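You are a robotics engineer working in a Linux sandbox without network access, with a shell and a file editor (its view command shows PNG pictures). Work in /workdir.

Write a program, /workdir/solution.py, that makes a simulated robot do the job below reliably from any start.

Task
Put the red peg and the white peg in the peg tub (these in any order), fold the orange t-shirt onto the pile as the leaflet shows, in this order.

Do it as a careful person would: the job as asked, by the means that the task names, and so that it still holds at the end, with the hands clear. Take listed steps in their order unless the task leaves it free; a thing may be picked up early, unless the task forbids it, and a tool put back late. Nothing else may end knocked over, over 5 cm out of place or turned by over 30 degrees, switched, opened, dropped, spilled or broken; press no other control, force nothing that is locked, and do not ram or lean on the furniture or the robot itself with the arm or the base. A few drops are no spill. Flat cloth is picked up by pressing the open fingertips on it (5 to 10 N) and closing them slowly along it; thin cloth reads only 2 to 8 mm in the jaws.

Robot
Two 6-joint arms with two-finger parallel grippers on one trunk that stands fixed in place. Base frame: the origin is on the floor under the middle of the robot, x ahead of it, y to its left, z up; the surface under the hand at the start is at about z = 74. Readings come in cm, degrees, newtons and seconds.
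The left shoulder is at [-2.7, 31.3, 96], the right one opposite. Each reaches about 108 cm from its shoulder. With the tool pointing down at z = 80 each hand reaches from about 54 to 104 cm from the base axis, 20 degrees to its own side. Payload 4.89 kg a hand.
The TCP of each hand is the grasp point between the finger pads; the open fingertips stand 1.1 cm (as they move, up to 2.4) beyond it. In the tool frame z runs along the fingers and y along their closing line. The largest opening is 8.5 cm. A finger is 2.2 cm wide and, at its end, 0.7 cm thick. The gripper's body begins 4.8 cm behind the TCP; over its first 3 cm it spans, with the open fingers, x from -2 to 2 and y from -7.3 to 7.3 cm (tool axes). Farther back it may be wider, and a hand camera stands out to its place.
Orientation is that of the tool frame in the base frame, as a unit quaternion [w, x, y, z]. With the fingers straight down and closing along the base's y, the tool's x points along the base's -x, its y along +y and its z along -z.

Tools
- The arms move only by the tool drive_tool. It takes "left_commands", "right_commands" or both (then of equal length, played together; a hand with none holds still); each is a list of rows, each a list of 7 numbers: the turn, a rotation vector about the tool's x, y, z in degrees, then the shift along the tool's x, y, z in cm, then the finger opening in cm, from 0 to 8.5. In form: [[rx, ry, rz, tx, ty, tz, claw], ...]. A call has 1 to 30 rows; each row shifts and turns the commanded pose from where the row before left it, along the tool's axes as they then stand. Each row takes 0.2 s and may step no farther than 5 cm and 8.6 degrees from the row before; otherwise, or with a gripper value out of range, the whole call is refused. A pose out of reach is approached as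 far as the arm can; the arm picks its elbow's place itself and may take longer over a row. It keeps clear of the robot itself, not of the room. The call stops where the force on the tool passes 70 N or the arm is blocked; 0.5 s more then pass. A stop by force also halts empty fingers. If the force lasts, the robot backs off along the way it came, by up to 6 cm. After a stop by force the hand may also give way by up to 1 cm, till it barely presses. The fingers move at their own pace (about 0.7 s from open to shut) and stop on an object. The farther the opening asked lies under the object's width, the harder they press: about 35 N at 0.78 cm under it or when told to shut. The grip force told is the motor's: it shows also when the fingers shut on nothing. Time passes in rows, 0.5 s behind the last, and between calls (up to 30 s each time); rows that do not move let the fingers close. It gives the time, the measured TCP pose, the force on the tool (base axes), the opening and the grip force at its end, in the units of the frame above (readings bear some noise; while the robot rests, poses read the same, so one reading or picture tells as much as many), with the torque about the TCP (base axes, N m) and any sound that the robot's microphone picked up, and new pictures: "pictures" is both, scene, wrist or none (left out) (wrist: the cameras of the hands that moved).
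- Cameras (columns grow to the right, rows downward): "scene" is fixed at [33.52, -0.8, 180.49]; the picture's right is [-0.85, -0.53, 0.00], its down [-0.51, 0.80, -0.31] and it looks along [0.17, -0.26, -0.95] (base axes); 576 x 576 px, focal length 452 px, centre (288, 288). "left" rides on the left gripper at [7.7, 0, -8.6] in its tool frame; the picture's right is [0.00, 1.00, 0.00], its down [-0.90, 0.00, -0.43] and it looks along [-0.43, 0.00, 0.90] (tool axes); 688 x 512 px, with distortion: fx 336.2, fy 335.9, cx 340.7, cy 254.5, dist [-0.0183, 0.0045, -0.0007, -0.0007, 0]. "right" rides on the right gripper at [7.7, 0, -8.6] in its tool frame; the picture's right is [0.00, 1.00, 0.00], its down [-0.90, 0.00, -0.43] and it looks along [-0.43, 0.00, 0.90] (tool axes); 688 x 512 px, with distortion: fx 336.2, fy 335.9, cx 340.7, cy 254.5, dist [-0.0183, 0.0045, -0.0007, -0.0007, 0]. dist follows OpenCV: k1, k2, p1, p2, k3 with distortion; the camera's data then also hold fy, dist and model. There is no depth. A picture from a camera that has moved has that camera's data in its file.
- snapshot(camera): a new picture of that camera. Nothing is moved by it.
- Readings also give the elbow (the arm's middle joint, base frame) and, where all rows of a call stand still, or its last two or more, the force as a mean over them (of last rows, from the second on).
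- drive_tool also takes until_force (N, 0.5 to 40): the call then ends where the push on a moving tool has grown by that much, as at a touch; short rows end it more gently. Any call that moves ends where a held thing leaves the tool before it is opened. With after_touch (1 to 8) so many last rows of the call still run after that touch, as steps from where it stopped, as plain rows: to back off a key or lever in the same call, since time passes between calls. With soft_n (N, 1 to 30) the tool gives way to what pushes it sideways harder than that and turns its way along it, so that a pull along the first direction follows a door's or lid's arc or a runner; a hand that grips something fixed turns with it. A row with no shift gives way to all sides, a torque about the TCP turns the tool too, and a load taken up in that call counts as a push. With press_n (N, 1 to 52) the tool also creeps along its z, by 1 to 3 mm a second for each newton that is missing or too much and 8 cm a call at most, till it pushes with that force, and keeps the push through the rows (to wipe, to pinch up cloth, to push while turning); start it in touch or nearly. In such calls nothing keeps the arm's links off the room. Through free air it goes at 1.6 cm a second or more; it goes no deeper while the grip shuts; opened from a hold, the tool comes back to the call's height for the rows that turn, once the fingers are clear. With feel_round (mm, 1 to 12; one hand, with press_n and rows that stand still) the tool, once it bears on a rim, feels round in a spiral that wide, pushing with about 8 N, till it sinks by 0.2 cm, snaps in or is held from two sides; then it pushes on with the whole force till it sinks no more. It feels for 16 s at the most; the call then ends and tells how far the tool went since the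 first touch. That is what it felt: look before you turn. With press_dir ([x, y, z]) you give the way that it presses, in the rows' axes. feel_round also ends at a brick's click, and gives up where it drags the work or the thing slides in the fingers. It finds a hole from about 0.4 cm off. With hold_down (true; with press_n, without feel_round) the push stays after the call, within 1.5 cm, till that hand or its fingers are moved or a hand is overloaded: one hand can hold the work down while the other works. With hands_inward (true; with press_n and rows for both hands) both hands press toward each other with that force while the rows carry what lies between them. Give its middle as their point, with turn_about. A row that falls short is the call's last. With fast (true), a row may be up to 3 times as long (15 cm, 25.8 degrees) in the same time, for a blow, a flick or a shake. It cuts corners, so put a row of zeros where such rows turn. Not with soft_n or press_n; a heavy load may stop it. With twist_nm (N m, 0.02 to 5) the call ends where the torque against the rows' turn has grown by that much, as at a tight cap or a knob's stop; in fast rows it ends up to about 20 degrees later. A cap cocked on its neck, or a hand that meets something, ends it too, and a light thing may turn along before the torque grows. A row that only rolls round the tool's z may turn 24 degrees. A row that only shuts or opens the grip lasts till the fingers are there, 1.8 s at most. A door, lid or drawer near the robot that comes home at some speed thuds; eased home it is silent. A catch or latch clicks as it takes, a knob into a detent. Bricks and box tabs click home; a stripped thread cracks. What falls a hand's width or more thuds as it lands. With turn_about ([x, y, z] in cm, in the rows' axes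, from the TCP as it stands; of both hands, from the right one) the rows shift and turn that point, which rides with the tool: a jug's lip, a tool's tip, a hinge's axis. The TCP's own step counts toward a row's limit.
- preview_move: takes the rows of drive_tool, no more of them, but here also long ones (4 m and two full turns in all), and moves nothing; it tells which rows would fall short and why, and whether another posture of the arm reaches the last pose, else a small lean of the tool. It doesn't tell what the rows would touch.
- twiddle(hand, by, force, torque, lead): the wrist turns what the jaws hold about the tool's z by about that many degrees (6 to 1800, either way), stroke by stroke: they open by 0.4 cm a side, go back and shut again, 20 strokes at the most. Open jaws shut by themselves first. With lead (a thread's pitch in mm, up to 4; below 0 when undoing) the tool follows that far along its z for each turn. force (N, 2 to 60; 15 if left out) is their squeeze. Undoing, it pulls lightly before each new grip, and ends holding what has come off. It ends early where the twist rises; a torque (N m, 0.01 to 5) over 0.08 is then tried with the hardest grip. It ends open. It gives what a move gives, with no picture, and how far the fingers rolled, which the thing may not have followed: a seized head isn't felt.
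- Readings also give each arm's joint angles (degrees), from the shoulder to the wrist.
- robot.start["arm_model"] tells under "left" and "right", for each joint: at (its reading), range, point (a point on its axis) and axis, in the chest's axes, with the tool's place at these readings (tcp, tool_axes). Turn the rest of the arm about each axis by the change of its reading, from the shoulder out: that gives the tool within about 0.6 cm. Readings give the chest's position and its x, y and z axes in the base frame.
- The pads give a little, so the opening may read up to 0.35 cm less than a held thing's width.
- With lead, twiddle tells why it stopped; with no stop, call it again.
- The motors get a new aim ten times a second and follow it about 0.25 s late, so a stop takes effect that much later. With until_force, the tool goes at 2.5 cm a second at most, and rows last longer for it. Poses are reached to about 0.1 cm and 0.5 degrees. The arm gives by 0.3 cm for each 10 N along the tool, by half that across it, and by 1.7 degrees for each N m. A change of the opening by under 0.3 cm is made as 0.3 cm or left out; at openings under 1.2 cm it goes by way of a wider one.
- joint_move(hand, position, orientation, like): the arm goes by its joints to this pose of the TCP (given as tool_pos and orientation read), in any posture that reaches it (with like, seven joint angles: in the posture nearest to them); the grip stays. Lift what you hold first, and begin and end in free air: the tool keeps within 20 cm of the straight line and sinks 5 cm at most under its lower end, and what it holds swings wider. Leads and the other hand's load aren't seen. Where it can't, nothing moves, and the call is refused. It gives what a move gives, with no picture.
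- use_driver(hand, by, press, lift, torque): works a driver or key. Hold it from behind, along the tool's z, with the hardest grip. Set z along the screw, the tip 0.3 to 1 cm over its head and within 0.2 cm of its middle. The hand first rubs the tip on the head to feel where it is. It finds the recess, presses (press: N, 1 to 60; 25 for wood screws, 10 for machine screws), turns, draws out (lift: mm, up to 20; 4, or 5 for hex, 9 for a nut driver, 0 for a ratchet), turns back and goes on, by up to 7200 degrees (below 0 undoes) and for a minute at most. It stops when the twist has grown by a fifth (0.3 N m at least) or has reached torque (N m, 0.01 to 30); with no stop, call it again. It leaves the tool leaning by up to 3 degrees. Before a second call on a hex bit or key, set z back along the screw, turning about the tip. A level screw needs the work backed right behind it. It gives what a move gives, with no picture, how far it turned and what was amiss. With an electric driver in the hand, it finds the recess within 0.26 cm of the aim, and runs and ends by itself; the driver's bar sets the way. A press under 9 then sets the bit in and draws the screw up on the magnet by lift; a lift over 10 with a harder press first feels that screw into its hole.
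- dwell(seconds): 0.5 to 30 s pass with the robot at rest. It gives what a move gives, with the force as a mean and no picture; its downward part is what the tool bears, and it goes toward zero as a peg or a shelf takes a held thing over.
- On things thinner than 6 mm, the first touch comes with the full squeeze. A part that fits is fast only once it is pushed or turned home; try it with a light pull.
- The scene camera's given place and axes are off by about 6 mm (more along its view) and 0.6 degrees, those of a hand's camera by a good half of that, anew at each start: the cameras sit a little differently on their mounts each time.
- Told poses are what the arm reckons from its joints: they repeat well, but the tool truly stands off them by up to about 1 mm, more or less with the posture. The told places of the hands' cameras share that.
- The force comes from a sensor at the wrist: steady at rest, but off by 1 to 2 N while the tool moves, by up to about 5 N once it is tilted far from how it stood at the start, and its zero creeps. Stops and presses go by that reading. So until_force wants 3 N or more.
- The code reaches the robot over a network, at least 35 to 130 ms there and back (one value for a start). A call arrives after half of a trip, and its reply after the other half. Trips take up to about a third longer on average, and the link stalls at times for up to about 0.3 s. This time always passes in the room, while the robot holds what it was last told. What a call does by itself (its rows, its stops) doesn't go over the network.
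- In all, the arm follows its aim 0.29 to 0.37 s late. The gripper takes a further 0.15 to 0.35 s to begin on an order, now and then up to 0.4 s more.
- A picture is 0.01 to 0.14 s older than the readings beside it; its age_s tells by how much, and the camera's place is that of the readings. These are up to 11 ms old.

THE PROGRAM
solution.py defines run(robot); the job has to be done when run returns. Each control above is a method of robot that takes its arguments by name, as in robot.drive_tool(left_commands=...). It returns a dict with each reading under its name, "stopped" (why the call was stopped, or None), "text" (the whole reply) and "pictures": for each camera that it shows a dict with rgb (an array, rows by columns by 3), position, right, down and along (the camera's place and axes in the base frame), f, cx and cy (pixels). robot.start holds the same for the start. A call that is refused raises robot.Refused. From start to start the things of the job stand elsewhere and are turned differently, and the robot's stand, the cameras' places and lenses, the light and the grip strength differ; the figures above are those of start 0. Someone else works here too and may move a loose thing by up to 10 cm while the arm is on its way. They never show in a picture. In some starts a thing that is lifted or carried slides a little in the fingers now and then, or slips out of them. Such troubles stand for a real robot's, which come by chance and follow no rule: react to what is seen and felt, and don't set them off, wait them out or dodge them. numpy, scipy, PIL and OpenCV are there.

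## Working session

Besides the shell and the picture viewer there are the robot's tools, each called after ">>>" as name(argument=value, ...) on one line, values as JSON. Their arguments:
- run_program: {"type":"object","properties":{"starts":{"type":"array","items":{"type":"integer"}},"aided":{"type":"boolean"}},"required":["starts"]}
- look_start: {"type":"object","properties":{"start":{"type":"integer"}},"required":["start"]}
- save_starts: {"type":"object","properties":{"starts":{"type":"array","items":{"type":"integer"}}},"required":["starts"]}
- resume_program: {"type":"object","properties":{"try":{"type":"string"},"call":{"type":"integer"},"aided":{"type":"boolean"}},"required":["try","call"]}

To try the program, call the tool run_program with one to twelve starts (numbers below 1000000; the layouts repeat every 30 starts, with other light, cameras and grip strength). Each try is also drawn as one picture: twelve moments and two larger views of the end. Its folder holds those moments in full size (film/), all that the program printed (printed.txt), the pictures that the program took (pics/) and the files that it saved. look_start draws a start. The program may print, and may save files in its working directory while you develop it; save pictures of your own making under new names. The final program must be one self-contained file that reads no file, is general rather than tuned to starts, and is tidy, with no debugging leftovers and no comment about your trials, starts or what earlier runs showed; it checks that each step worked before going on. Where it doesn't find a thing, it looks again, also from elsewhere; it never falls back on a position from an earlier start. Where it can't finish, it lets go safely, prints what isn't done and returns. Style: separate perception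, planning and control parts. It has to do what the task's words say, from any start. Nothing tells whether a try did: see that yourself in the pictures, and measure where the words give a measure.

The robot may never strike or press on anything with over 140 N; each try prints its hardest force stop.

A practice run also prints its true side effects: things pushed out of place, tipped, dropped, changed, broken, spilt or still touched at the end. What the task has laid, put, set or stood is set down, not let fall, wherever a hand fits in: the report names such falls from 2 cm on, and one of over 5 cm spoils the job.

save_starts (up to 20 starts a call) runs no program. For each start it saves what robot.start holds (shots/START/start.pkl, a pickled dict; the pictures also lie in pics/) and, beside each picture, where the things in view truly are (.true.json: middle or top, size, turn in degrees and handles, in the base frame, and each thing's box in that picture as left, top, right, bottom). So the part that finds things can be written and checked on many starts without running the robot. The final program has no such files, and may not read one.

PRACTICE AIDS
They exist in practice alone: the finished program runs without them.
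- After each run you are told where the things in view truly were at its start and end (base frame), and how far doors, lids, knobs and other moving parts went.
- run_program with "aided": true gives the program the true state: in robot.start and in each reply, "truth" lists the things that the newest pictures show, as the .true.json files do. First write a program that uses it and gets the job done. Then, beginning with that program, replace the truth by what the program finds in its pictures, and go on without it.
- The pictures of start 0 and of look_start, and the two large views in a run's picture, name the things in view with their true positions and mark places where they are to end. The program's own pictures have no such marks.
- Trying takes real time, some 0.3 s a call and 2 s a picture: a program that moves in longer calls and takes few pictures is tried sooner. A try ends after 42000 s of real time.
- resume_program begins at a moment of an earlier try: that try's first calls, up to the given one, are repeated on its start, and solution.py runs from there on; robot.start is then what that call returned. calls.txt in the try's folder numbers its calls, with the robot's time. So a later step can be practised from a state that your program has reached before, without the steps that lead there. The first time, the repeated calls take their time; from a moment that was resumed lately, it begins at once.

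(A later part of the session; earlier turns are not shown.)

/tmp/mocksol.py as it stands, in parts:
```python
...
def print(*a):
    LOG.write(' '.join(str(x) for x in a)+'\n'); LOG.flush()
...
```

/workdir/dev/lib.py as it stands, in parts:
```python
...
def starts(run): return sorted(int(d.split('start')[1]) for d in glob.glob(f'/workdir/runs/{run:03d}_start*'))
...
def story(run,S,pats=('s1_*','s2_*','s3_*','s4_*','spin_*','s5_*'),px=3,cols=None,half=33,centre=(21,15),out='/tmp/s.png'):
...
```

```bash
cd /workdir; cat src/10_geometry.py src/30_routes.py
```

```text
import re
from collections import namedtuple
from dataclasses import dataclass, replace
from itertools import product

import cv2
import numpy as np
from scipy.ndimage import convolve1d
from scipy.spatial.distance import cdist
from scipy.spatial.transform import Rotation

# Lengths are in cm and angles in degrees. Work is planned in the table's frame:
# a runs inward from its near edge, b to the left, h up from its top.

HANDS = ('left', 'right')
SIDE = {'left': 1, 'right': -1}
TABLE_Z = 74.0
UP = np.array([0., 0., 1.])


class Trouble(Exception):
    """A step could not be planned or did not work."""


# ---------------------------------------------------------------- geometry

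def unit(v):
    v = np.asarray(v, float)
    return v / np.linalg.norm(v, axis=-1, keepdims=True)


def heading(v):
    return float(np.degrees(np.arctan2(v[1], v[0])))


def towards(angle):
    return np.array([np.cos(np.radians(angle)), np.sin(np.radians(angle))])


def wrap(angle, period=360):
    return (angle + period / 2) % period - period / 2


@dataclass
class Frame:
    """A level frame: its origin and the heading of its first axis."""
    origin: np.ndarray
    angle: float

    @property
    def axes(self):
        return np.array([towards(self.angle), towards(self.angle + 90)])

    def local(self, points):
        return (np.asarray(points, float) - self.origin) @ self.axes.T

    def outer(self, points):
        return self.origin + np.asarray(points, float) @ self.axes

    def moved(self, shift):
        return Frame(self.origin + shift, self.angle)

    def direction(self, v):
        """A direction of the robot's base frame in this frame."""
        return np.append(self.axes @ np.asarray(v[:2], float), v[2])

    def place(self, p):
        """A point of the robot's base frame in this frame, with its height over the table."""
        return np.append(self.local(p[:2]), p[2] - TABLE_Z)


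@dataclass
class Box:
    """Something that stands on the table: its middle and heading, half its length and width, its height."""
    frame: Frame
    half: np.ndarray
    height: float

    @property
    def corners(self):
        return self.frame.outer(np.array([[1, 1], [1, -1], [-1, -1], [-1, 1]]) * self.half)

    def distance(self, points):
        return np.linalg.norm(np.maximum(0, np.abs(self.frame.local(points)) - self.half), axis=-1)


# ---------------------------------------------------------------- arm model
# A spot is [a, b, h, yaw, lean_a, lean_b]: where the fingertips are, the heading of the
# tool's -x (its camera is behind) and the way and angle by which the fingers lean.

FINGER_TIP = 2.4
FINGER_HALF_WIDTH = 1.1
HAND_CAMERA = np.array([7.7, 0., -8.6])
UPPER_ARM, FOREARM, WRIST_SIDE, WRIST_LINK, TOOL_LENGTH = 42.5, 39.2, 13.4, 10.0, 24.2
LONGEST, SHORTEST, MOST_ROLL, MOST_RISE = 80.8, 20.0, 163.0, 120.0
EASY_SPAN, FAST_SPAN = 78.0, 73.0
TRUNK_FRONT, TRUNK_TOP = 18.0, 11.0
# Spheres that cover the gripper: centre in tool axes, and radius.
TOOL_SPHERES = np.array([[0, 0, -26, 4.6], [0, 0, -20, 4.3], [0, 0, -15, 4.3], [0, 0, -10.5, 4.2],
                         [7.3, 0, -10, 2.9], [0, 4.4, -6, 2.2], [0, -4.4, -6, 2.2], [0, 0, -6, 2.2],
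                         [0, 0, -2, 2.0], [0, 0, 1, 2.0]])
UPPER_SPHERES, FINGER_SPHERES = 13, 2


def tool_poses(spots):
    """TCP positions and orientations of spots."""
    spots = np.atleast_2d(spots)
    yaw = np.radians(spots[:, 3])
    c, s, o = np.cos(yaw), np.sin(yaw), np.zeros(len(spots))
    down = np.array([[-c, -s, o], [-s, c, o], [o, o, o - 1]]).transpose(2, 0, 1)
    lean = Rotation.from_rotvec(np.stack([spots[:, 5], -spots[:, 4], o], 1), degrees=True)
    turn = lean.as_matrix() @ down
    clear = FINGER_HALF_WIDTH * np.abs(turn[:, 2, :1])
    return spots[:, :3] - FINGER_TIP * turn[:, :, 2] + clear * UP, turn


def spot_of(position, turn, yaw_near):
    """The spot of a TCP pose, with the yaw that is nearest to yaw_near."""
    along = turn[:, 2]
    level = np.hypot(*along[:2])
    lean = along[:2] / max(level, 1e-9) * np.degrees(np.arctan2(level, -along[2]))
    upright = Rotation.from_rotvec([-lean[1], lean[0], 0], degrees=True).as_matrix() @ turn
    yaw = yaw_near + wrap(heading(-upright[:, 0]) - yaw_near)
    tip = position + FINGER_TIP * along - FINGER_HALF_WIDTH * abs(turn[2, 0]) * UP
    return np.array([*tip, yaw, *lean])


class Arm:
    """Reach and bulk of one arm, in the given frame."""

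    def __init__(self, hand, frame):
        self.side = SIDE[hand]
        self.frame = frame
        self.base = frame.place([6.0, 42.0 * self.side, 96.0])
        self.ahead = -frame.angle

    def bearing(self, point):
        return self.ahead + wrap(heading(np.asarray(point[:2]) - self.base[:2]) - self.ahead)

    def distance(self, point):
        return float(np.linalg.norm(np.asarray(point[:2]) - self.base[:2]))

    def rest(self, outward):
        bearing = self.ahead + outward * self.side
        return np.array([*(self.base[:2] + 52 * towards(bearing)), 38, bearing, 0, 0])

    def posture(self, spots, easy=EASY_SPAN):
        """For each spot: how hard it is on the arm (inf if out of reach), and spheres over the arm."""
        spots = np.atleast_2d(spots)
        tcp, turn = tool_poses(spots)
        wrist3 = tcp - TOOL_LENGTH * turn[:, :, 2]
        out = wrist3 - self.base
        radius = np.hypot(out[:, 0], out[:, 1])
        swing = np.arctan2(out[:, 1], out[:, 0]) + self.side * np.arcsin(np.minimum(1, WRIST_SIDE / radius))
        forward = np.stack([np.cos(swing), np.sin(swing), 0 * swing], 1)
        left = np.cross(UP, forward)
        wrist2 = wrist3 - WRIST_LINK * unit(np.cross(turn[:, :, 2], left))
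        wrist1 = wrist2 + self.side * WRIST_SIDE * left
        span = np.linalg.norm(wrist1 - self.base, axis=1)
        rise = np.arctan2(wrist1[:, 2] - self.base[2], ((wrist1 - self.base) * forward).sum(1)) + np.arccos(
            np.clip((UPPER_ARM ** 2 + span ** 2 - FOREARM ** 2) / (2 * UPPER_ARM * span), -1, 1))
        elbow = self.base + UPPER_ARM * (forward * np.cos(rise)[:, None] + UP * np.sin(rise)[:, None])
        link = (wrist3 - wrist2) / WRIST_LINK
        roll = np.degrees(np.arctan2((turn[:, :, 0] * np.cross(turn[:, :, 2], link)).sum(1),
                                     -(turn[:, :, 0] * link).sum(1)))
        wound = spots[:, 3] - self.ahead - wrap(np.degrees(swing) - self.ahead)
        fine = ((span < LONGEST) & (span > SHORTEST) & (radius > 22) & (rise < np.radians(MOST_RISE))
                & (np.abs(roll) < MOST_ROLL) & (np.abs(wound) < 215) & ((np.abs(wound) < 120) | (wound * roll > 0)))
        strain = (np.maximum(0, span - easy) / 1.5) ** 2 + (np.maximum(0, 28 - np.minimum(span, radius)) / 5) ** 2

        inner = -self.side * 13.8 * left
        links = [(self.base + inner, self.base + 0 * inner, 2, 10.5), (self.base + inner, elbow + inner, 4, 7.5),
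                 (elbow, wrist1, 7, 4.4), (wrist1, wrist2, 3, 4.6), (wrist2, (wrist2 + wrist3) / 2, 2, 4.6)]
        centres = [p + (q - p) * t for p, q, count, _ in links for t in np.linspace(0, 1, count)]
        centres += [tcp + turn @ sphere[:3] for sphere in TOOL_SPHERES]
        centres = np.stack(centres, 1)
        radii = np.array([size for _, _, count, size in links for _ in range(count)] + list(TOOL_SPHERES[:, 3]))
        off_trunk = np.hypot(np.maximum(0, self.frame.outer(centres[:, :, :2])[:, :, 0] - TRUNK_FRONT),
                             np.maximum(0, centres[:, :, 2] - TRUNK_TOP))
        fine &= (off_trunk > radii)[:, UPPER_SPHERES:].all(1)
        return np.where(fine, strain, np.inf), centres, radii


# ---------------------------------------------------------------- planning: routes for the arms

TRAVEL_HEIGHT = 20.0
PITCHES = np.arange(-52, 53, 4.0)
# Leans, outward from the shoulder and across: a moderate one any way, a strong one only outward.
LEANS = np.array([(i + j / 2, j * 0.866) for i, j in product(range(-7, 8), repeat=2)]) * 11.0
LEANS = LEANS[np.linalg.norm(LEANS, axis=1) < np.where(LEANS[:, 0] > 1.7 * np.abs(LEANS[:, 1]), 73, 51)]

Stage = namedtuple('Stage', 'spots cost centres radii steady')
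Choice = namedtuple('Choice', 'cost yaw skew keys')
# Where a thing is to be looked for: a disc round a frame's origin, at some height.
Place = namedtuple('Place', 'frame radius height')


@dataclass
class Key:
    """A place that the fingertips pass, turned by so much since the hold; as the cloth is flipped over
    (from 0 to 1), so is the hold's skew. The planner picks the lean: any ('free'), one about the
    closing line ('level') or the wished one ('fixed'), and changes it the less the steadier the key is."""
    point: np.ndarray
    height: float
    turn: float = 0.0
    flip: float = 0.0
    wish: np.ndarray = (0.0, 0.0)
    mode: str = 'free'
    steady: float = 1.0
    fast: bool = False


@dataclass
class Hold:
    """A place where a hand takes hold, the heading along which it closes, and by how much that may be skewed.
    With a tilt, the finger on the side of that heading stands lower than the other; with a scoop,
    that finger makes all the way as they close."""
    point: np.ndarray
    height: float
    closing: float
    opening: float
    slack: float = 45.0
    tilt: float = 0.0
    scoop: bool = False
    hover: float = 6.0

    def key(self, above, steady):
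        return Key(self.point, self.height + above, wish=-self.tilt * towards(self.closing), mode='level', steady=steady)


@dataclass
class Move:
    """One way to do a step: a hold for each hand, the named legs that follow (name: hand: keys),
    where it leaves the thing, how much less it is liked than the best way, and the mark that it aims at."""
    holds: dict
    legs: dict
    result: Place
    penalty: float = 0.0
    mark: Frame = None


@dataclass
class Plan:
    """A move with the spots of each hand for each leg, beginning with 'travel' and 'down'."""
    move: Move
    legs: dict
    cost: float


class Router:
    """Finds yaws and leans that keep both arms in reach, a gap apart and clear of the boxes.
    A hand with nothing to do rests so far outward."""

    def __init__(self, arms, boxes, gap, outward):
        self.arms, self.boxes, self.gap, self.outward = arms, boxes, gap, outward

    def options(self, hand, key, yaw):
        """The spots that serve a key, with their costs and spheres."""
        arm, wish, across = self.arms[hand], np.asarray(key.wish, float), towards(yaw + 90)
        leans = {'fixed': wish[None], 'level': PITCHES[:, None] * towards(yaw) + wish @ across * across,
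                 'free': LEANS @ Frame(0, arm.bearing(key.point)).axes}[key.mode]
        spots = np.column_stack([np.tile([*key.point, key.height, yaw], (len(leans), 1)), leans])
        cost, centres, radii = arm.posture(spots, FAST_SPAN if key.fast else EASY_SPAN)
        cost += (np.linalg.norm(leans - wish, axis=1) / 30) ** 2
        bulk, reach = centres[:, :-FINGER_SPHERES], radii[:-FINGER_SPHERES]
        hits = bulk[:, :, 2] < reach + 1.0
        for box in self.boxes:
            hits |= np.hypot(box.distance(bulk[:, :, :2]), np.maximum(0, bulk[:, :, 2] - box.height)) < reach + 0.7
        fine = np.isfinite(cost) & ~hits.any(1)
        return Stage(spots[fine], cost[fine], centres[fine], radii, key.steady)

    @staticmethod
    def change(before, after):
        leans = (Frame(0, stage.spots[0, 3]).local(stage.spots[:, 4:]) for stage in (before, after))
        return after.steady * (cdist(*leans) / 20) ** 2

    def alone(self, stages):
        """The least cost of one arm's way if the other arm weren't there."""
        if any(len(stage.spots) == 0 for stage in stages):
            return np.inf
        cost = stages[0].cost
        for before, after in zip(stages, stages[1:]):
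            cost = (cost[:, None] + self.change(before, after)).min(0) + after.cost
        return cost.min()

    def crowding(self, left, right):
        """What each pair of the two arms' spots costs by their nearness."""
        (p, p_squared), (q, q_squared) = ((np.float32(c), np.float32((c * c).sum(-1))) for c in
                                          (left.centres.transpose(1, 0, 2), right.centres.transpose(1, 0, 2)))
        gap = np.full((len(left.spots), len(right.spots)), np.inf, np.float32)
        for centres, squared, radius in zip(p, p_squared, np.float32(left.radii)):
            apart = np.sqrt(np.abs(squared[:, None] + q_squared[:, None] - 2 * centres @ q.transpose(0, 2, 1)))
            gap = np.minimum(gap, (apart - np.float32(right.radii)[:, None, None]).min(0) - radius)
        return np.where(gap < self.gap, np.inf, (np.maximum(0, self.gap + 3 - gap) / 2) ** 2)

    def together(self, left, right, bound):
        """The cheapest ways of both arms through their stages, if under the bound: the cost and each arm's spots."""
        cost, trail = np.zeros((1, 1)), []
        for k in range(1, len(left)):
            by_left = cost.T[None] + self.change(left[k - 1], left[k]).T[:, None]
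            by_right = by_left.min(2)[:, None] + self.change(right[k - 1], right[k]).T[None]
            trail.append((by_left.argmin(2), by_right.argmin(2)))
            cost = by_right.min(2) + left[k].cost[:, None] + right[k].cost + self.crowding(left[k], right[k])
            if not cost.min() < bound:
                return np.inf, None
        i, j = np.unravel_index(cost.argmin(), cost.shape)
        spots = []
        for k in range(len(left) - 1, 0, -1):
            spots.append((left[k].spots[i], right[k].spots[j]))
            from_left, from_right = trail[k - 1]
            j = from_right[i, j]
            i = from_left[i, j]
        return cost.min(), dict(zip(HANDS, np.array(spots[::-1]).transpose(1, 0, 2)))

    def untwist(self, tips, sense):
        """Places that take two hands round each other, from tips till each is on its own side."""
        line = tips[0, :2] - tips[1, :2]
        twist = wrap(heading(line) - self.arms['left'].ahead - 90)
        if abs(twist) > 150 and twist * sense < 0:
            twist += 360 * sense
        count = int(max(0, abs(twist) - 45) / 18 + 0.99)
        middle, height = tips[:, :2].mean(0), np.maximum(tips[:, 2], TRAVEL_HEIGHT)
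        places = [np.column_stack([tips[:, :2], height])] if count or (tips[:, 2] < 13).any() else []
        for k in range(1, count + 1):
            half = towards(heading(line) - np.sign(twist) * 18 * k) * max(np.linalg.norm(line) / 2, min(13, 7 + 1.5 * k))
            places.append(np.column_stack([[middle + half, middle - half], height]))
        return places

    def way(self, start, goal, sense):
        """Places of both hands' fingertips between start and goal."""
        first, last = self.untwist(start, sense), self.untwist(goal, sense)[::-1]
        p, q = ([start] + first)[-1], (last + [goal])[0]
        count = max(2, int(np.linalg.norm(q - p, axis=1).max() / 14) + 1)
        between = [p + (q - p) * k / count for k in range(1, count)]
        for place in between:
            place[:, 2] = np.maximum(place[:, 2], TRAVEL_HEIGHT)
        return np.array(first + between + last)

    def ranked(self, hand, start, way, choices):
        """The five best of one arm's choices, each with its least cost, its own cost and its stages."""
        first = choices[0].keys[0]
        gone = np.cumsum(np.linalg.norm(np.diff([start[:3], *way, [*first.point, first.height]], axis=0), axis=1) + 3)
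        found = []
        for cost, yaw, skew, keys in choices:
            work = [self.options(hand, key, yaw + key.turn - 2 * skew * key.flip) for key in keys]
            if np.isfinite(self.alone(work)):
                yaws = start[3] + (yaw - start[3]) * gone / gone[-1]
                stages = [Stage(start[None], np.zeros(1), None, None, 1.0)]
                stages += [self.options(hand, Key(tip[:2], tip[2], steady=0.5), y) for tip, y in zip(way, yaws)]
                found.append((cost + self.alone(stages + work), cost, stages + work))
        return sorted((entry for entry in found if np.isfinite(entry[0])), key=lambda entry: entry[0])[:5]

    def solve(self, start, choices, names, bound=np.inf):
        """The cost and the spots for each leg; names tells to which leg each of the choices' keys belongs."""
        best = (bound, None)
        here = np.array([start[hand][:3] for hand in HANDS])
        goal = np.array([[*choices[hand][0].keys[0].point, choices[hand][0].keys[0].height] for hand in HANDS])
        for way in {way.tobytes(): way for way in (self.way(here, goal, sense) for sense in (1, -1))}.values():
            ranked = [self.ranked(hand, start[hand], way[:, k], choices[hand]) for k, hand in enumerate(HANDS)]
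            for left, right in sorted(product(*ranked), key=lambda pair: pair[0][0] + pair[1][0])[:10]:
                if left[0] + right[0] > best[0] - 1:
                    break
                cost, spots = self.together(left[2], right[2], best[0] - left[1] - right[1])
                if cost + left[1] + right[1] < best[0]:
                    labels = np.array(['travel'] * len(way) + names)
                    best = (cost + left[1] + right[1],
                            {name: {hand: spots[hand][labels == name] for hand in HANDS} for name in dict.fromkeys(labels)})
        return best

    @staticmethod
    def staying(spot, count=1):
        return [Choice(0.0, spot[3], 0.0, [Key(spot[:2], spot[2], wish=spot[4:], mode='fixed', steady=0.5)] * count)]

    def travel(self, start, goals):
        """The legs that take the empty hands to goals, and a hand without one to rest; None if there are none."""
        choices = {hand: self.staying(goals.get(hand, self.arms[hand].rest(self.outward))) for hand in HANDS}
        return self.solve(start, choices, ['travel'])[1]

    @staticmethod
    def refined(move):
        """The legs with keys put into their long stretches, but for those that go at a set pace."""
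        last = {hand: hold.key(0, 1) for hand, hold in move.holds.items()}
        legs = {}
        for name, leg in move.legs.items():
            legs[name] = {hand: [] for hand in leg}
            for keys in zip(*leg.values()):
                length = max(np.hypot(np.linalg.norm(key.point - last[hand].point), key.height - last[hand].height)
                             + abs(key.turn - last[hand].turn) / 8 for hand, key in zip(leg, keys))
                count = 1 if keys[0].fast or keys[0].steady >= 30 else int(length / 12) + 1
                for hand, key in zip(leg, keys):
                    lines = {field: np.linspace(getattr(last[hand], field), getattr(key, field), count + 1)
                             for field in ('point', 'height', 'turn', 'flip', 'wish')}
                    legs[name][hand] += [replace(key, **{field: line[k] for field, line in lines.items()})
                                         for k in range(1, count + 1)]
                    last[hand] = key
        return legs

    def plan(self, start, move, bound=np.inf):
        """A plan for the move that costs less than the bound, or None."""
        legs = self.refined(move)
        names = ['travel', 'down'] + [name for name, leg in legs.items() for _ in next(iter(leg.values()))]
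        choices = {hand: self.staying(arm.rest(self.outward), len(names)) for hand, arm in self.arms.items()}
        for hand, hold in move.holds.items():
            keys = [hold.key(hold.hover, 0.5), hold.key(0, 30)] + [key for leg in legs.values() for key in leg[hand]]
            bearing, choices[hand] = self.arms[hand].bearing(hold.point), []
            for skew, quarter in product(np.unique(np.linspace(-hold.slack, hold.slack, 7)), (90, -90)):
                roll = wrap(hold.closing + quarter + skew - bearing)
                cost = (5 * skew / max(hold.slack, 30)) ** 2 + (roll / 130) ** 2
                choices[hand].append(Choice(cost, bearing + roll, skew, keys))
        cost, spots = self.solve(start, choices, names, bound - move.penalty)
        if spots is None:
            return None
        for name in spots.keys() - {'travel'}:
            spots[name] = {hand: spots[name][hand] for hand in move.holds}
        return Plan(move, spots, cost + move.penalty)

    def best_plan(self, start, moves):
        """The best plan for any of the moves, or None. A move is skipped once an easy plan for a better one is found."""
        best = None
        for move in sorted(moves, key=lambda move: move.penalty):
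            if best is None or best.cost > move.penalty + 8:
                best = self.plan(start, move, best.cost if best else np.inf) or best
        return best

    def viewpoints(self, hands, centre, radius, height):
        """Hands and spots from which the hand's camera sees a disc over its fingers, the steepest first."""
        for lean, hand in product((-10, 0, 8, 16, 24, 32, 40), hands):
            yaw = self.arms[hand].bearing(centre)
            spot = np.array([0, 0, 0, yaw, *(lean * towards(yaw))])
            tcp, turn = tool_poses(spot)
            slant = np.radians(lean + 10.5)
            away = max(24, radius * (2.5 * np.cos(slant) + np.sin(slant)))
            camera = np.append(centre - away * np.sin(slant) * towards(yaw), height + away * np.cos(slant))
            spot[:3] = camera - turn[0] @ HAND_CAMERA - tcp[0]
            spot[2] = max(spot[2], 14)
            if self.arms[hand].posture(spot)[0][0] < 1:
                yield hand, spot
```

```bash
cd /workdir; cat src/20_perception.py; cat dev/instr.py dev/var.py dev/carry.py dev/lib.py dev/ed.py
```

```text
# ---------------------------------------------------------------- perception: maps and masks

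PIXEL = 0.2
FINGER_ROW = 298
# Ranges of hue, and the least saturation and brightness.
Colour = namedtuple('Colour', 'low high saturation brightness')
ORANGE, YELLOW = Colour(10, 43, 0.40, 0.12), Colour(39, 70, 0.42, 0.2)
BLUE, RED = Colour(204, 232, 0.30, 0.08), Colour(-22, 9, 0.42, 0.15)


def disc(radius):
    size = 2 * int(round(radius / PIXEL)) + 1
    return cv2.getStructuringElement(cv2.MORPH_ELLIPSE, (size, size))


def morph(mask, how, radius):
    return cv2.morphologyEx(mask.astype(np.uint8), how, disc(radius)) > 0


def filled(mask):
    outlines = cv2.findContours(mask.astype(np.uint8), cv2.RETR_EXTERNAL, cv2.CHAIN_APPROX_NONE)[0]
    return cv2.drawContours(np.zeros(mask.shape, np.uint8), outlines, -1, 1, -1) > 0


def area(mask):
    return np.count_nonzero(mask) * PIXEL ** 2


def hull(points):
    return cv2.convexHull(np.float32(points))[:, 0].astype(float)


class TopView:
    """A picture redrawn as a map of the level plane at some height over the table."""

    def __init__(self, picture, centre, half, height):
        steps = np.arange(half, -half, -PIXEL)
        self.grid = np.stack(np.meshgrid(centre[0] + steps, centre[1] + steps, indexing='ij'), -1)
        rays = np.dstack([self.grid, np.full(self.grid.shape[:2], height)]) - picture['position']
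        depth = np.maximum(rays @ picture['along'], 1e-3)
        x, y = rays @ picture['right'] / depth, rays @ picture['down'] / depth
        k1, k2, p1, p2, k3 = picture.get('dist', (0,) * 5)
        r2 = np.minimum(x * x + y * y, 4)
        gain = 1 + r2 * (k1 + r2 * (k2 + r2 * k3))
        column = picture['cx'] + picture['f'] * (x * gain + 2 * p1 * x * y + p2 * (r2 + 2 * x * x))
        row = picture['cy'] + picture.get('fy', picture['f']) * (y * gain + p1 * (r2 + 2 * y * y) + 2 * p2 * x * y)
        rows, columns = picture['rgb'].shape[:2]
        self.seen = ((r2 < 4) & (column >= 0) & (column <= columns - 1) & (row >= 0)
                     & (row <= (FINGER_ROW if picture['on_hand'] else rows - 1)))
        rgb = cv2.remap(picture['rgb'], np.float32(column), np.float32(row), cv2.INTER_LINEAR,
                        borderMode=cv2.BORDER_REPLICATE)
        self.rgb = cv2.GaussianBlur(np.float32(rgb) / 255, (0, 0), 0.7)
        self.hue, self.saturation, self.brightness = cv2.split(cv2.cvtColor(self.rgb, cv2.COLOR_RGB2HSV))

    def shows(self, colour):
        return (self.seen & ((self.hue - colour.low) % 360 < colour.high - colour.low)
                & (self.saturation > colour.saturation) & (self.brightness > colour.brightness))

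    def shirt_colour(self):
        """The shirt's orange in this picture: the brighter that is, the nearer it comes to the tub's yellow."""
        mask = self.patch(ORANGE, 120)
        hue = 0 if mask is None else np.median(self.hue[mask & self.shows(ORANGE)])
        return ORANGE._replace(high=max(36, hue + 8))

    def white_marks(self):
        """From 0 to 1: how much paler each point is than what lies round it."""
        pale = np.uint8(255 * self.rgb.min(-1))
        ground = cv2.medianBlur(pale, len(disc(3.2)))
        return np.clip((np.float32(pale) - ground) / (0.2 * np.percentile(pale[self.seen], 98) + 1), 0, 1)

    def patch(self, colour, least):
        """The mask of a patch of a colour with its holes filled: a large one near the middle of the map.
        None if there is none of at least so many square cm."""
        mask = filled(morph(morph(self.shows(colour), cv2.MORPH_CLOSE, 0.4), cv2.MORPH_OPEN, 0.4))
        _, labels, stats, middles = cv2.connectedComponentsWithStats(mask.astype(np.uint8))
        areas = stats[1:, cv2.CC_STAT_AREA] * PIXEL ** 2
        off = np.linalg.norm(middles[1:] - len(mask) / 2, axis=1) / len(mask)
        merit = np.where(areas >= least, np.minimum(areas, 4 * least) / (1 + (4 * off) ** 2), 0)
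        return labels == 1 + merit.argmax() if merit.any() else None

    def whole(self, mask):
        """Whether a thing lies all within what the picture shows."""
        unseen = ~self.seen
        unseen[[0, -1]] = unseen[:, [0, -1]] = True
        return not (morph(mask, cv2.MORPH_DILATE, 0.4) & unseen).any()

    def match(self, evidence, outline, angles, reach):
        """The frame, within reach of the map's middle, in which an outline best holds the evidence
        and has none round about it; and how well it does so, from 0 to 1."""
        size = int((np.linalg.norm(outline, axis=1).max() + 1.2) / PIXEL)
        seen = np.float32(self.seen)
        evidence = np.float32(evidence) * seen
        allowed = np.linalg.norm(self.grid - self.grid.mean((0, 1)), axis=-1) < reach
        best = (None, -1.0)
        for angle in angles:
            corners = (size - Frame(0, angle).outer(outline) / PIXEL)[:, ::-1]
            inside = cv2.fillPoly(np.zeros((2 * size + 1,) * 2, np.uint8), [np.int32(corners * 16)], 1, shift=4)
            round_about = morph(inside, cv2.MORPH_DILATE, 1.0) & ~morph(inside, cv2.MORPH_DILATE, 0.2)
            means = []
            for zone in np.float32([inside, round_about]):
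                total, shown = (cv2.filter2D(image, -1, zone / zone.sum(), borderType=cv2.BORDER_CONSTANT)[allowed]
                                for image in (evidence, seen))
                means.append(total / np.maximum(shown, max(0.1, 0.6 * shown.max())))
            score = means[0] - means[1]
            if score.max() > best[1]:
                best = (Frame(self.grid[allowed][score.argmax()], float(angle)), float(score.max()))
        return best


# ---------------------------------------------------------------- perception: the things

PILE_HEIGHT, TUB_HEIGHT, TUB_FLOOR, PEG_HEIGHT = 4.2, 5.0, 0.4, 1.6
PEG_OUTLINE = np.array([(4.2, 0.3), (3.2, 0.65), (0, 0.75), (-4.2, 1.0), (-4.2, 0.65), (-0.8, 0.2), (-0.8, -0.2),
                        (-4.2, -0.65), (-4.2, -1.0), (0, -0.75), (3.2, -0.65), (4.2, -0.3)])


def find_layout(picture):
    """From the scene camera: the middles of the pile and of the heap, and a frame on the table's edge."""
    view = TopView(picture, (50, -10), 75, 3.0)
    masks = [view.patch(colour, 120) for colour in (BLUE, view.shirt_colour())]
    if any(mask is None for mask in masks):
        return None
    pile, heap = (view.grid[mask].mean(0) for mask in masks)
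    frame = table_frame(picture, pile, round(heading(heap - pile)) - 90, 25, (9, 24))
    return frame and (pile, heap, frame)


def table_frame(picture, pile, angle, spread, distances):
    """A frame on the table's near edge, at one of some distances in front of the pile:
    the sharpest straight step from the grey floor or the dark front to the top."""
    view = TopView(picture, Frame(pile, angle).outer([0, 15]), 48, 0.0)
    red, green, blue = cv2.split(view.rgb)
    greenness = (green - (red + blue) / 2) / (red + green + blue + 0.05)
    bare = view.seen & (np.abs(Frame(pile, angle).local(view.grid) - [15, 20]) < [16, 12]).all(-1)
    if not bare.any():
        return None
    likeness = np.clip(np.minimum(1 + (greenness - np.median(greenness[bare])) / 0.025,
                                  (green / np.median(green[bare]) - 0.5) / 0.25), 0, 1)
    likeness[~view.seen] = np.nan
    inward = np.arange(-distances[1] - 1, 1 - distances[0], PIXEL)
    band = np.stack(np.meshgrid(inward, np.arange(-18, 50, 0.5), indexing='ij'), -1)
    best = (0.35, None)
    for trial in angle + np.arange(-spread, spread + 0.1, 0.5):
        cells = np.float32(view.grid[0, 0] - Frame(pile, trial).outer(band)) / PIXEL
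        strip = cv2.remap(likeness, cells[..., 1], cells[..., 0], cv2.INTER_NEAREST, borderValue=np.nan)
        steps = convolve1d(strip, np.repeat([1, -1], 5) / 5, axis=0, mode='constant', cval=np.nan)
        score = np.nansum(steps, 1) / np.maximum(np.isfinite(steps).sum(1), 50)
        if score.max() > best[0]:
            best = (score.max(), Frame(Frame(pile, trial).outer([inward[score.argmax()] + PIXEL / 2, 10]), trial))
    return best[1]


def upright_box(points, angle, height):
    """The box round some points whose sides follow their outline, headed within 45 degrees of angle."""
    outline = hull(points)
    edges = np.roll(outline, -1, 0) - outline
    lengths, headings = np.linalg.norm(edges, axis=1), np.array([heading(edge) for edge in edges])
    angle += wrap(cv2.minAreaRect(np.float32(points))[2] - angle, 90)
    for _ in range(3):
        off = wrap(headings - angle, 90)
        angle += np.average(off, weights=lengths * (np.abs(off) < 8) + 1e-6)
    low, high = np.percentile(Frame(0, angle).local(points), [0.1, 99.9], axis=0)
    return Box(Frame(Frame(0, angle).outer((low + high) / 2), angle), (high - low) / 2 + PIXEL / 2, height)


def find_box(picture, near, colour, least, height):
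    view = TopView(picture, near, 28, height)
    mask = view.patch(colour, least)
    return upright_box(view.grid[mask], 0.0, height) if mask is not None and view.whole(mask) else None


def find_pile(picture, near):
    """The pile's box, with its rounded edges, which lie in shade."""
    pile = find_box(picture, near, BLUE, 150, PILE_HEIGHT)
    return pile and replace(pile, half=pile.half + [0.8, 0.55])


def find_tub(picture, near):
    """The tub's box, headed along its length."""
    tub = find_box(picture, near, YELLOW, 80, TUB_HEIGHT)
    if tub and tub.half[1] > tub.half[0]:
        return Box(Frame(tub.frame.origin, tub.frame.angle + 90), tub.half[::-1], tub.height)
    return tub


def tub_shift(picture, tub):
    """How far the tub stands from where it was, by a picture that shows a part of it."""
    view = TopView(picture, tub.frame.origin, 22, tub.height)
    mask = view.patch(YELLOW, 25)
    if mask is None:
        return None
    frame, score = view.match(mask, tub.frame.local(tub.corners), tub.frame.angle + np.arange(-45, 46, 5), 12)
    return frame.origin - tub.frame.origin if score > 0.6 else None


def find_peg(picture, colour, near, reach, floor, angles=range(0, 360, 8)):
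    """The frame of a peg that lies on a level floor, within reach of a point."""
    view = TopView(picture, near, reach + 6, floor + 0.8 * PEG_HEIGHT)
    if not view.seen.any():
        return None
    evidence = view.shows(RED) if colour == 'red' else view.white_marks() * (view.saturation < 0.4)
    frame, _ = view.match(evidence, PEG_OUTLINE, angles, reach)
    frame, score = view.match(evidence, PEG_OUTLINE, frame.angle + np.arange(-6, 7, 2), reach)
    return frame if score > 0.45 else None


def peg_in_tub(picture, colour, tub):
    view = TopView(picture, tub.frame.origin, 12, TUB_FLOOR + PEG_HEIGHT)
    white = view.seen & (view.saturation < 0.38) & (view.brightness > 0.25)
    inside = morph(filled(morph(view.shows(YELLOW), cv2.MORPH_CLOSE, 1.4)), cv2.MORPH_ERODE, 0.6)
    return area((view.shows(RED) if colour == 'red' else white) & inside) > 3.5


# ---------------------------------------------------------------- perception: the shirt

def find_shirt(picture, near, height):
    """The points that the shirt covers, if it is all in view."""
    view = TopView(picture, near, 38, height)
    mask = view.patch(view.shirt_colour(), 150)
    return view.grid[mask] if mask is not None and view.whole(mask) else None


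def find_packet(picture, near, height):
    """The points that the folded shirt covers, and whether its print shows."""
    view = TopView(picture, near, 38, height)
    mask = view.patch(view.shirt_colour(), 150)
    if mask is None or not view.whole(mask):
        return None
    mask = cv2.fillConvexPoly(np.zeros(mask.shape, np.uint8), cv2.convexHull(cv2.findNonZero(np.uint8(mask))), 1) > 0
    pale = morph(mask, cv2.MORPH_ERODE, 1.6) & (view.saturation < 0.3)
    return view.grid[mask], area(morph(pale, cv2.MORPH_OPEN, 0.6)) > 15


def common(points, others):
    return points[np.isin(points @ [1, 1j], others @ [1, 1j])]


def extreme(points, direction):
    """The middle of the few points that lie farthest in a direction."""
    along = points @ unit(direction)
    return points[along > along.max() - 0.25].mean(0)


def extents(points, axis, stations):
    """The least and the greatest other coordinate of the points at each station along an axis."""
    rows = [points[np.abs(points[:, axis] - station) < 0.3, 1 - axis] for station in stations]
    return np.array([(row.min(), row.max()) if len(row) else (np.nan, np.nan) for row in rows]).T


def straight_line(x, y):
    """The slope and offset of the line that most of the points follow."""
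    x, y = x[np.isfinite(y)], y[np.isfinite(y)]
    if len(x) < 8:
        raise Trouble('the shirt has no straight side')
    line = np.polyfit(x, y, 1)
    for scale in (1.0, 0.5, 0.3, 0.3):
        line = np.polyfit(x, y, 1, w=1 / (1 + ((y - np.polyval(line, x)) / scale) ** 2))
    return line


def sleeve_ends(points):
    """The two ends of a heap's longest diameter, the left one first."""
    outline = hull(points)
    gaps = cdist(outline, outline)
    return sorted(outline[list(np.unravel_index(gaps.argmax(), gaps.shape))], key=lambda p: -p[1])


class Outline:
    """The shirt seen from above, in a frame that runs from the middle of its near end along its middle line.
    Its sides are straight for so far from that end. With a guide, only one side is: the one that lies
    so far to the left of the middle line."""

    def __init__(self, points, angle, straight, guide=None):
        self.frame = Frame(points.mean(0), angle)
        for _ in range(4):
            local = self.frame.local(points)
            near = np.percentile(local[:, 0], 2) - 0.5
            stations = np.arange(near + 3, min(near + straight, local[:, 0].max() - 4), 0.5)
            right, left = extents(local, 0, stations)
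            middle = (left + right) / 2 if guide is None else (left if guide > 0 else right) - guide
            slope, offset = straight_line(stations, middle)
            self.frame = Frame(self.frame.outer([near, offset + slope * near]),
                               self.frame.angle + np.degrees(np.arctan(slope)))
        self.width = float(np.nanmedian(left - right))
        near_end = extents(self.frame.local(points), 1, np.arange(-7, 7.1, 0.5))[0]
        self.frame.origin = self.frame.outer([np.nanmedian(near_end), 0])
        self.points = self.frame.local(points)
        self.length = float(self.points[:, 0].max())
        self.middle = Frame(self.frame.outer([self.length / 2, 0]), self.frame.angle)

    def corner(self, side):
        """A corner of the near end: where its line meets that of the side."""
        edge = side * np.nanmedian(self.edge(side, np.arange(1.5, 4.6, 0.5)))
        return np.array([np.nanmedian(extents(self.points, 1, edge - side * np.arange(1, 3.1, 0.5))[0]), edge])

    def edge(self, side, stations):
        """How far a side lies from the middle line at some distances from the near end."""
        return side * extents(self.points, 0, stations)[int(side > 0)]

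    def far_end(self, station):
        """How far the shirt reaches from the near end, within a finger's width of a station across it."""
        return float(np.nanmax(extents(self.points, 1, station + np.linspace(-1, 1, 5))[1]))

    def lies_open(self, slack):
        """Whether the body is spread with both shoulders out and its sides straight, whatever the sleeves do."""
        shoulders = extents(self.points, 1, np.array([-0.3, -0.2, 0.2, 0.3]) * self.width)[1]
        sides = extents(self.points, 0, np.arange(2, 0.6 * self.width))
        return bool(self.length > 1.3 * self.width - slack and shoulders.min() > 1.22 * self.width - 2 * slack
                    and np.abs(np.abs(sides) - self.width / 2).max() < 1.3 + slack)


def collar_shift(pictures, collar):
    """How far the collar end of the shirt lies from a frame on its tips, by pictures taken while the hem is held up.
    None if they don't show it."""
    views = [TopView(dict(picture, on_hand=False), collar.outer([-4, 0]), 20, 0.6) for picture in pictures]
    shown = [view.shows(view.shirt_colour()) for view in views]
    local = collar.local(views[0].grid)
    mask = morph(np.any(shown, 0), cv2.MORPH_OPEN, 0.4) & (np.abs(local + [3, 0]) < [9, 17]).all(-1)
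    if area(mask) < 80:
        return None
    points = local[mask]
    right, left = extents(points, 0, points[:, 0].max() - np.arange(5, 8.1, 0.5))
    middle = np.nanmedian(left + right) / 2
    tips = [points[side * (points[:, 1] - middle) > 2, 0].max(initial=-np.inf) for side in (1, -1)]
    shift = np.array([np.mean(tips), middle])
    return shift @ collar.axes if abs(tips[0] - tips[1]) < 3.5 and np.abs(shift).max() < 5 else None


# ---- dev only
import time, pickle, traceback
LOG=open('log.txt','w'); T0=time.time()
def print(*a):
    LOG.write(' '.join(str(x) for x in a)+'\n'); LOG.flush()
def r1(x): return np.round(np.array(x,float),1).tolist()
_drive=Hands.drive
def drive(s,rows,**how):
    st=_drive(s,rows,**how); S=s.spots(rows)
    print(f"  t={s.reading['time']:.1f} real={time.time()-T0:.0f} n={len(next(iter(rows.values())))} {how or ''} {'STOP '+str(st) if st else ''}",*[f"{h[0]}:{r1(S[h])} w={s.width(h)} F={s.reading[h+'_wrist_force']}" for h in rows])
    if 'short' in s.reading.get('text',''): print('   TEXT',s.reading['text'][:400])
    return st
Hands.drive=drive
NPIC=[0]; TRUTH={}; TAG=['survey']; V={}
SHORT={'stowing the pegs':'peg','spreading the sleeves':'s1','laying the shirt flat':'s2','folding a side in':'s3','folding the hem up':'s4','turning the shirt over':'s5','tucking a side in':'s3t','squaring the shirt':'s6'}
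def picture(s,camera,name=''):
    r=s.robot.snapshot(camera=camera); p=dict(r['pictures'][camera])
    p.update({axis:s.frame.direction(p[axis]) for axis in ('right','down','along')},position=s.frame.place(p['position']),on_hand=camera in HANDS)
    tr={}
    for o in r.get('truth') or []:
        d={k:(s.frame.place(v) if k in('centre','neck','top') else [s.frame.place(c) for c in v] if k.endswith('corners') else v-s.frame.angle if k=='yaw' else v) for k,v in o.items()}
        n=o['name']
        if 'centre' not in o: n+=' top'
        elif n.startswith('folded'): n='pile' if o['centre'][2]>76 else 'pile0'
        tr[n]=d
    TRUTH.update(tr); NPIC[0]+=1; name=SHORT.get(TAG[0],TAG[0])+name; print('   picture',NPIC[0],name,camera)
    if 'orange t-shirt' in tr and name[0]=='s' and name!='survey': print('   truth',name,{k:(r1(v) if k!='lies_open' else v) for k,v in tr['orange t-shirt'].items() if k not in('name','box')})
    if not MOCK: pickle.dump(dict(p,truth=tr,frame=(s.frame.origin,s.frame.angle),time=r.get('time'),spots=s.spots()),open(f'p{NPIC[0]:03d}_{name}_{camera}.pkl','wb'))
    return p
Hands.picture=picture; MOCK=[]
def hook(cls,name):
    def deco(f):
        old=getattr(cls,name); setattr(cls,name,lambda s,*a,**k:f(old,s,*a,**k))
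    return deco
@hook(Hands,'can_follow')
def _(old,s,legs):
    pm=s.robot.preview_move; said=[]
    class R:
        Refused=s.robot.Refused
        def preview_move(_,**k):
            try: r=pm(**k)
            except R.Refused as e: print('   PREVIEW refused',e); raise
            if 'every row is in reach' not in r['text']: print('   PREVIEW',r['text'][:700])
            return r
    robot,s.robot=s.robot,R()
    try: return old(s,legs)
    finally: s.robot=robot
@hook(Router,'best_plan')
def _(old,s,start,moves):
    t=time.time(); p=old(s,start,moves)
    print('   plan',SHORT.get(TAG[0],TAG[0]),s.gap,*(('cost',round(p.cost,1),'pen',round(p.move.penalty,1),{h[0]:r1([*k.point,k.closing]) for h,k in p.move.holds.items()},'to',r1([*p.move.result.frame.origin,p.move.result.frame.angle])) if p else ('NONE',)),f'{time.time()-t:.1f}s'); LAST[0]=p or LAST[0]; return p
LAST=[None]
@hook(Job,'approach')
def _(old,s,moves):
    p=old(s,moves); LAST[0]=p
    if MOCK: MOCK[0].planned(p,s)
    return p
@hook(Hands,'pinch')
def _(old,s,hands):
    if V.get('pics',1) and not MOCK:
        for h in hands: s.picture(h,'x0')
    ok=old(s,hands)
    if V.get('pics',1) and not MOCK:
        for h in hands: s.picture(h,'x1')
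    return ok
@hook(Hands,'let_go')
def _(old,s,hands,opening,rise):
    if V.get('pics',1) and not MOCK and TAG[0][:4]!='stow':
        for h in hands: s.picture(h,'x2')
    old(s,hands,opening,rise)
    if MOCK: MOCK[0].done(LAST[0],s)
@hook(Hands,'follow')
def _(old,s,tracks,*a,**k):
    if not MOCK and LAST[0] and TAG[0][:4] in ('turn','squa') and tracks is LAST[0].legs.get('lay') and V.get('film',1):
        n=len(next(iter(tracks.values()))); cuts=[0,n-3,n]
        for i,j in zip(cuts,cuts[1:]):
            for c in ('scene',*list(tracks)[:1]): s.picture(c,'hang')
            r=old(s,{h:t[i:j] for h,t in tracks.items()},*a,**k)
        return r
    r=old(s,tracks,*a,**k)
    if not MOCK and LAST[0] and tracks is LAST[0].legs.get('swing'): s.picture('scene','swing')
    return r
_cs=collar_shift
def collar_shift(pics,collar):
    r=None if MOCK else _cs(pics,collar); print('AIM',r1(collar.origin),r1(collar.angle),'shift',r is not None and r1(r)); return r
@hook(Job,'measure')
def _(old,s,*a,**k):
    o=old(s,*a,**k); r,l=extents(o.points,0,np.arange(2,o.length-1,4.))
    print('MEAS',SHORT.get(TAG[0],TAG[0]),r1(o.frame.origin),round(o.frame.angle,1),'len',r1(o.length),'\n     left',r1(l),'\n     right',r1(r)); return o
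@hook(Job,'see_packet')
def _(old,s):
    k,o=old(s); P=s.boxes['pile']; st=np.arange(2,o.length-1,4.); W=s.place.frame
    print('MEAS',SHORT.get(TAG[0],TAG[0]),'up',k.face_up,'floor',k.floor,'at',r1(o.middle.origin),r1(o.frame.angle),'off goal',r1(W.local(o.middle.origin)),r1(wrap(o.frame.angle-W.angle)),'len',r1(o.length),'ends',r1(k.ends),*(['misfit',r1(misfit(o,P)),faults(o,P)] if k.floor else []),'\n     left',r1(o.edge(1,st)),'\n     right',r1(-o.edge(-1,st))); return k,o
@hook(Job,'see_pile')
def _(old,s):
    p=old(s); print('PILE',r1(p.frame.origin),r1(p.frame.angle),r1(2*p.half),'true',*([r1(TRUTH['pile']['centre']),r1(wrap(TRUTH['pile']['yaw']+90,180))] if 'pile' in TRUTH else [])); return p
@hook(Job,'see_pegs')
def _(old,s,cs):
    r=old(s,cs)
    for c,(p,f) in r.items(): T=TRUTH.get(c+' peg'); print('PEG',c,r1(p.origin),r1(p.angle),f,'true',*([r1(T['centre']),r1(T['yaw'])] if T else []))
    return r
@hook(Job,'survey')
def _(old,s):
    old(s); k=min(LAY,key=lambda k:np.linalg.norm(s.hands.frame.outer(s.place.frame.origin)-LAY[k][3])+np.linalg.norm(s.hands.frame.outer(s.pile_place)-LAY[k][4]))
    V.update(VAR.get(k,{})); print('LAYOUT',k,V,'frame',r1(s.hands.frame.angle),'arms',[r1(a.base[:2]) for a in s.arms.values()])
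_run=run
def run(robot):
    try: _run(robot)
    except Exception: print(traceback.format_exc())
    print('END')
@hook(Router,'plan')
def _(old,s,start,move,*a):
    p=old(s,start,move,*a)
    if V.get('verbose'): print('      try',SHORT.get(TAG[0],TAG[0]),round(move.penalty,1),{h[0]:r1([*k.point,k.closing]) for h,k in move.holds.items()},p and round(p.cost,1))
    return p
@hook(Router,'plan')
def _(old,s,start,move,*a):
    p=old(s,start,move,*a)
    if V.get('why')==SHORT.get(TAG[0]) and p is None:
        legs=s.refined(move)
        for hand,hold in move.holds.items():
            keys=[hold.key(hold.hover,.5),hold.key(0,30)]+[k for l in legs.values() for k in l[hand]]
            for q in (90,-90):
                b=s.arms[hand].bearing(hold.point); y=b+wrap(hold.closing+q-b)
                print('        why',round(move.penalty,1),hand,round(y),[len(s.options(hand,k,y+k.turn).spots) for k in keys])
    return p
RE=dict(misfit=0.3)
VAR={1:dict(),
     29:dict(byfold=1),
     2:dict(byfold=1,scoop=0),
     7:dict(scoop=0),
     25:dict(),
     14:dict(RE),
     4:dict(RE,byfold=1),
     13:dict(two=1),
     0:dict(two=1,early=False),
     10:dict(two=1,scoop=0),
     17:dict(two=1,early=False,scoop=0),
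     6:dict(two=1,byfold=1,scoop=0)}
from lib import *
import time
LL=pickle.load(open('/workdir/dev/layouts.pkl','rb'))
LEAFLET = Box(Frame(np.array([70., 25.]), 0), np.array([15., 32.]), 27)
def r1(x): return np.round(np.array(x,float),1).tolist()
def world(i):
    l=LL[i]; T=l['T']; F=Frame(l['u']*l['a0']+l['v']*l['b0'],l['th'])
    arms={h:Arm(h,F) for h in HANDS}
    pile=Box(Frame(F.local(T['pile']['centre'][:2]),wrap(T['pile']['yaw']+90-l['th'],180)),np.array([11.45,9.45]),4.2)
    tub=Box(Frame(F.local(T['peg tub']['centre'][:2]),T['peg tub']['yaw']-l['th']),np.array([7,5.5]),5) if 'peg tub' in T else Box(Frame(np.array([42,-4.]),-95),np.array([7,5.5]),5)
    return arms,pile,tub
def why(R,move):
    legs=R.refined(move)
    for hand,hold in move.holds.items():
        keys=[hold.key(hold.hover,.5),hold.key(0,30)]+[k for l in legs.values() for k in l[hand]]
        for q in (90,-90):
            b=R.arms[hand].bearing(hold.point); y=b+wrap(hold.closing+q-b)
            print('        why',hand,r1(hold.point),round(y),'turn',round(keys[-1].turn),[len(R.options(hand,k,y+k.turn).spots) for k in keys])
import sys,pickle,glob,os,numpy as np,cv2
sys.path.insert(0,'/workdir/dev')
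src=''.join(open(f).read() for f in sorted(glob.glob('/workdir/src/[1-3]*.py')))
V={}
exec(compile(src,'src','exec'))
def load(f): return pickle.load(open(f,'rb'))
def pk(run,start,pat): return sorted(glob.glob(f'/workdir/runs/{run:03d}_start{start}/p???_{pat}.pkl'))
def top(f,centre=None,half=30,h=.4,px=8,truth=True):
    "ortho picture, a up, b left"
    p=load(f); T=p.get('truth',{}).get('orange t-shirt')
    if centre is None: centre=(23,25)
    global PIXEL; old=PIXEL; PIXEL=1/px
    v=TopView(dict(p,on_hand=False),centre,half,h); PIXEL=old
    im=np.uint8(np.clip(v.rgb*v.seen[...,None],0,1)*255).copy()
    P=lambda q:(int((centre[1]+half-q[1])*px),int((centre[0]+half-q[0])*px))
    for k in range(-100,150,10):
        x,y=P((k,k)); cv2.line(im,(x,0),(x,5),(255,255,255)); cv2.line(im,(0,y),(5,y),(255,255,255))
        cv2.putText(im,str(k),(6,y+4),0,.3,(255,255,255)); cv2.putText(im,str(k),(x-6,14),0,.3,(255,255,255))
    if T and truth:
        for c,col in zip(T['own_corners']+[T['neck']],[(255,0,255),(0,0,255),(0,160,0),(0,255,255),(255,255,255)]): cv2.circle(im,P(c),2,col,-1)
    return im
def label(im,t):
    im=im.copy(); cv2.putText(im,t,(3,im.shape[0]-5),0,.45,(0,0,0),3); cv2.putText(im,t,(3,im.shape[0]-5),0,.45,(255,255,0),1); return im
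def sheet(ims,cols,out='/tmp/s.png',size=None):
    if size: ims=[cv2.resize(i,size,interpolation=cv2.INTER_AREA) for i in ims]
    H,W=max(i.shape[0] for i in ims),max(i.shape[1] for i in ims); rows=-(-len(ims)//cols); S=np.zeros((rows*H,cols*W,3),np.uint8)
    for k,i in enumerate(ims): S[k//cols*H:k//cols*H+i.shape[0],k%cols*W:k%cols*W+i.shape[1]]=i
    cv2.imwrite(out,S[...,::-1])
def name(f): return f.split('_start')[1].split('/')[0]+' '+os.path.basename(f)[1:-4]
def starts(run): return sorted(int(d.split('start')[1]) for d in glob.glob(f'/workdir/runs/{run:03d}_start*'))
def stage(run,pat,cols=4,S=None,**k): sheet([label(top(f,**k),name(f)) for s in S or starts(run) for f in pk(run,s,pat)],cols)
def raw(files,cols=4,size=(430,320),crop=None):
    ims=[]
    for f in files:
        im=load(f)['rgb']
        if crop: im=im[crop[1]:crop[3],crop[0]:crop[2]]
        ims.append(label(cv2.resize(im,size,interpolation=cv2.INTER_AREA),name(f)))
    sheet(ims,cols)
def story(run,S,pats=('s1_*','s2_*','s3_*','s4_*','spin_*','s5_*'),px=3,cols=None,half=33,centre=(21,15),out='/tmp/s.png'):
    "one row per start: every overview picture in which the shirt has changed"
    rows=[]
    for s in S:
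        fs=sorted(f for p in pats for f in pk(run,s,p)); row=[]; last=None
        for f in fs:
            p=load(f); T=p['truth'].get('orange t-shirt')
            if T is None: continue
            key=np.round(np.array(T['own_corners']),0)
            if last is not None and np.abs(key-last).max()<1.5: row.pop()
            last=key; row.append(label(top(f,centre=centre,half=half,px=px,h=.5 if T['centre'][2]<3 else 5),name(f).replace('_left','').replace('_right','')))
        rows.append(row)
    n=cols or max(map(len,rows)); ims=[]
    for r in rows: ims+=r+[np.zeros_like(rows[0][0])]*(-len(r)%n)
    sheet(ims,n,out)
def sub(f,a,b,n=1):
    s=open(f).read(); assert s.count(a)>=1,(f,a); open(f,'w').write(s.replace(a,b) if n==0 else s.replace(a,b,n))
def between(f,a,b,new):
    s=open(f).read(); i=s.index(a); j=s.index(b,i) if b else len(s); open(f,'w').write(s[:i]+new+s[j:])
G,P,R,M,C,J=['/workdir/src/'+x for x in ('10_geometry.py','20_perception.py','30_routes.py','35_moves.py','40_control.py','50_job.py')]
I='/workdir/dev/instr.py'
```

```bash
cd /workdir; cat > /tmp/a.py <<'E'
from lib import *
print(starts(14))
story(14,[180,181,184,190,193,197],pats=('s3_*','s3t_*','s4_left','s4_right','s5_left','s5_right','s6_left','s6_right'),px=4,half=27,centre=(21,10))
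E
dev/py /tmp/a.py; ls runs/014_start193 | tr '\n' ' '
```

```text
[180, 181, 182, 184, 186, 187, 190, 193, 194, 197, 205, 209]
calls.txt film film.png log.txt p001_survey_scene.pkl p002_survey_right.pkl p003_survey_right.pkl p004_peg_right.pkl p005_peg_right.pkl p006_peg_right.pkl p007_peg_right.pkl p008_peg_right.pkl p009_peg_right.pkl p010_peg_right.pkl p011_peg_right.pkl p012_peg_right.pkl p013_peg_right.pkl p014_peg_right.pkl p015_s1_left.pkl p016_s1_right.pkl p017_s1x0_left.pkl p018_s1x0_right.pkl p019_s1x1_left.pkl p020_s1x1_right.pkl p021_s1x2_left.pkl p022_s1x2_right.pkl p023_s1_right.pkl p024_s2_right.pkl p025_s2x0_left.pkl p026_s2x0_right.pkl p027_s2x1_left.pkl p028_s2x1_right.pkl p029_s2swing_scene.pkl p030_s2x2_left.pkl p031_s2x2_right.pkl p032_s2_right.pkl p033_s3_right.pkl p034_s3x0_right.pkl p035_s3x0_left.pkl p036_s3x1_right.pkl p037_s3x1_left.pkl p038_s3x2_right.pkl p039_s3x2_left.pkl p040_s3_right.pkl p041_s3t_right.pkl p042_s3_right.pkl p043_s3x0_left.pkl p044_s3x0_right.pkl p045_s3x1_left.pkl p046_s3x1_right.pkl p047_s3x2_left.pkl p048_s3x2_right.pkl p049_s3_right.pkl p050_s3t_right.pkl p051_s4_right.pkl p052_s4x0_left.pkl p053_s4x0_right.pkl p054_s4x1_left.pkl p055_s4x1_right.pkl p056_s4x2_left.pkl p057_s4x2_right.pkl p058_s4_right.pkl p059_s4x0_left.pkl p060_s4x0_right.pkl p061_s4x1_left.pkl p062_s4x1_right.pkl p063_s4_left.pkl p064_s4_right.pkl p065_s4x2_left.pkl p066_s4x2_right.pkl p067_s4_right.pkl p068_s4_right.pkl p069_s5_right.pkl p070_s5x0_left.pkl p071_s5x0_right.pkl p072_s5x1_left.pkl p073_s5x1_right.pkl p074_s5hang_scene.pkl p075_s5hang_left.pkl p076_s5hang_scene.pkl p077_s5hang_left.pkl p078_s5x2_left.pkl p079_s5x2_right.pkl p080_s5_right.pkl p081_s5x0_left.pkl p082_s5x0_right.pkl p083_s5x1_left.pkl p084_s5x1_right.pkl p085_s5hang_scene.pkl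 p086_s5hang_left.pkl p087_s5hang_scene.pkl p088_s5hang_left.pkl p089_s5x2_left.pkl p090_s5x2_right.pkl p091_s5_right.pkl p092_s6_right.pkl pics printed.txt solution.py 
```

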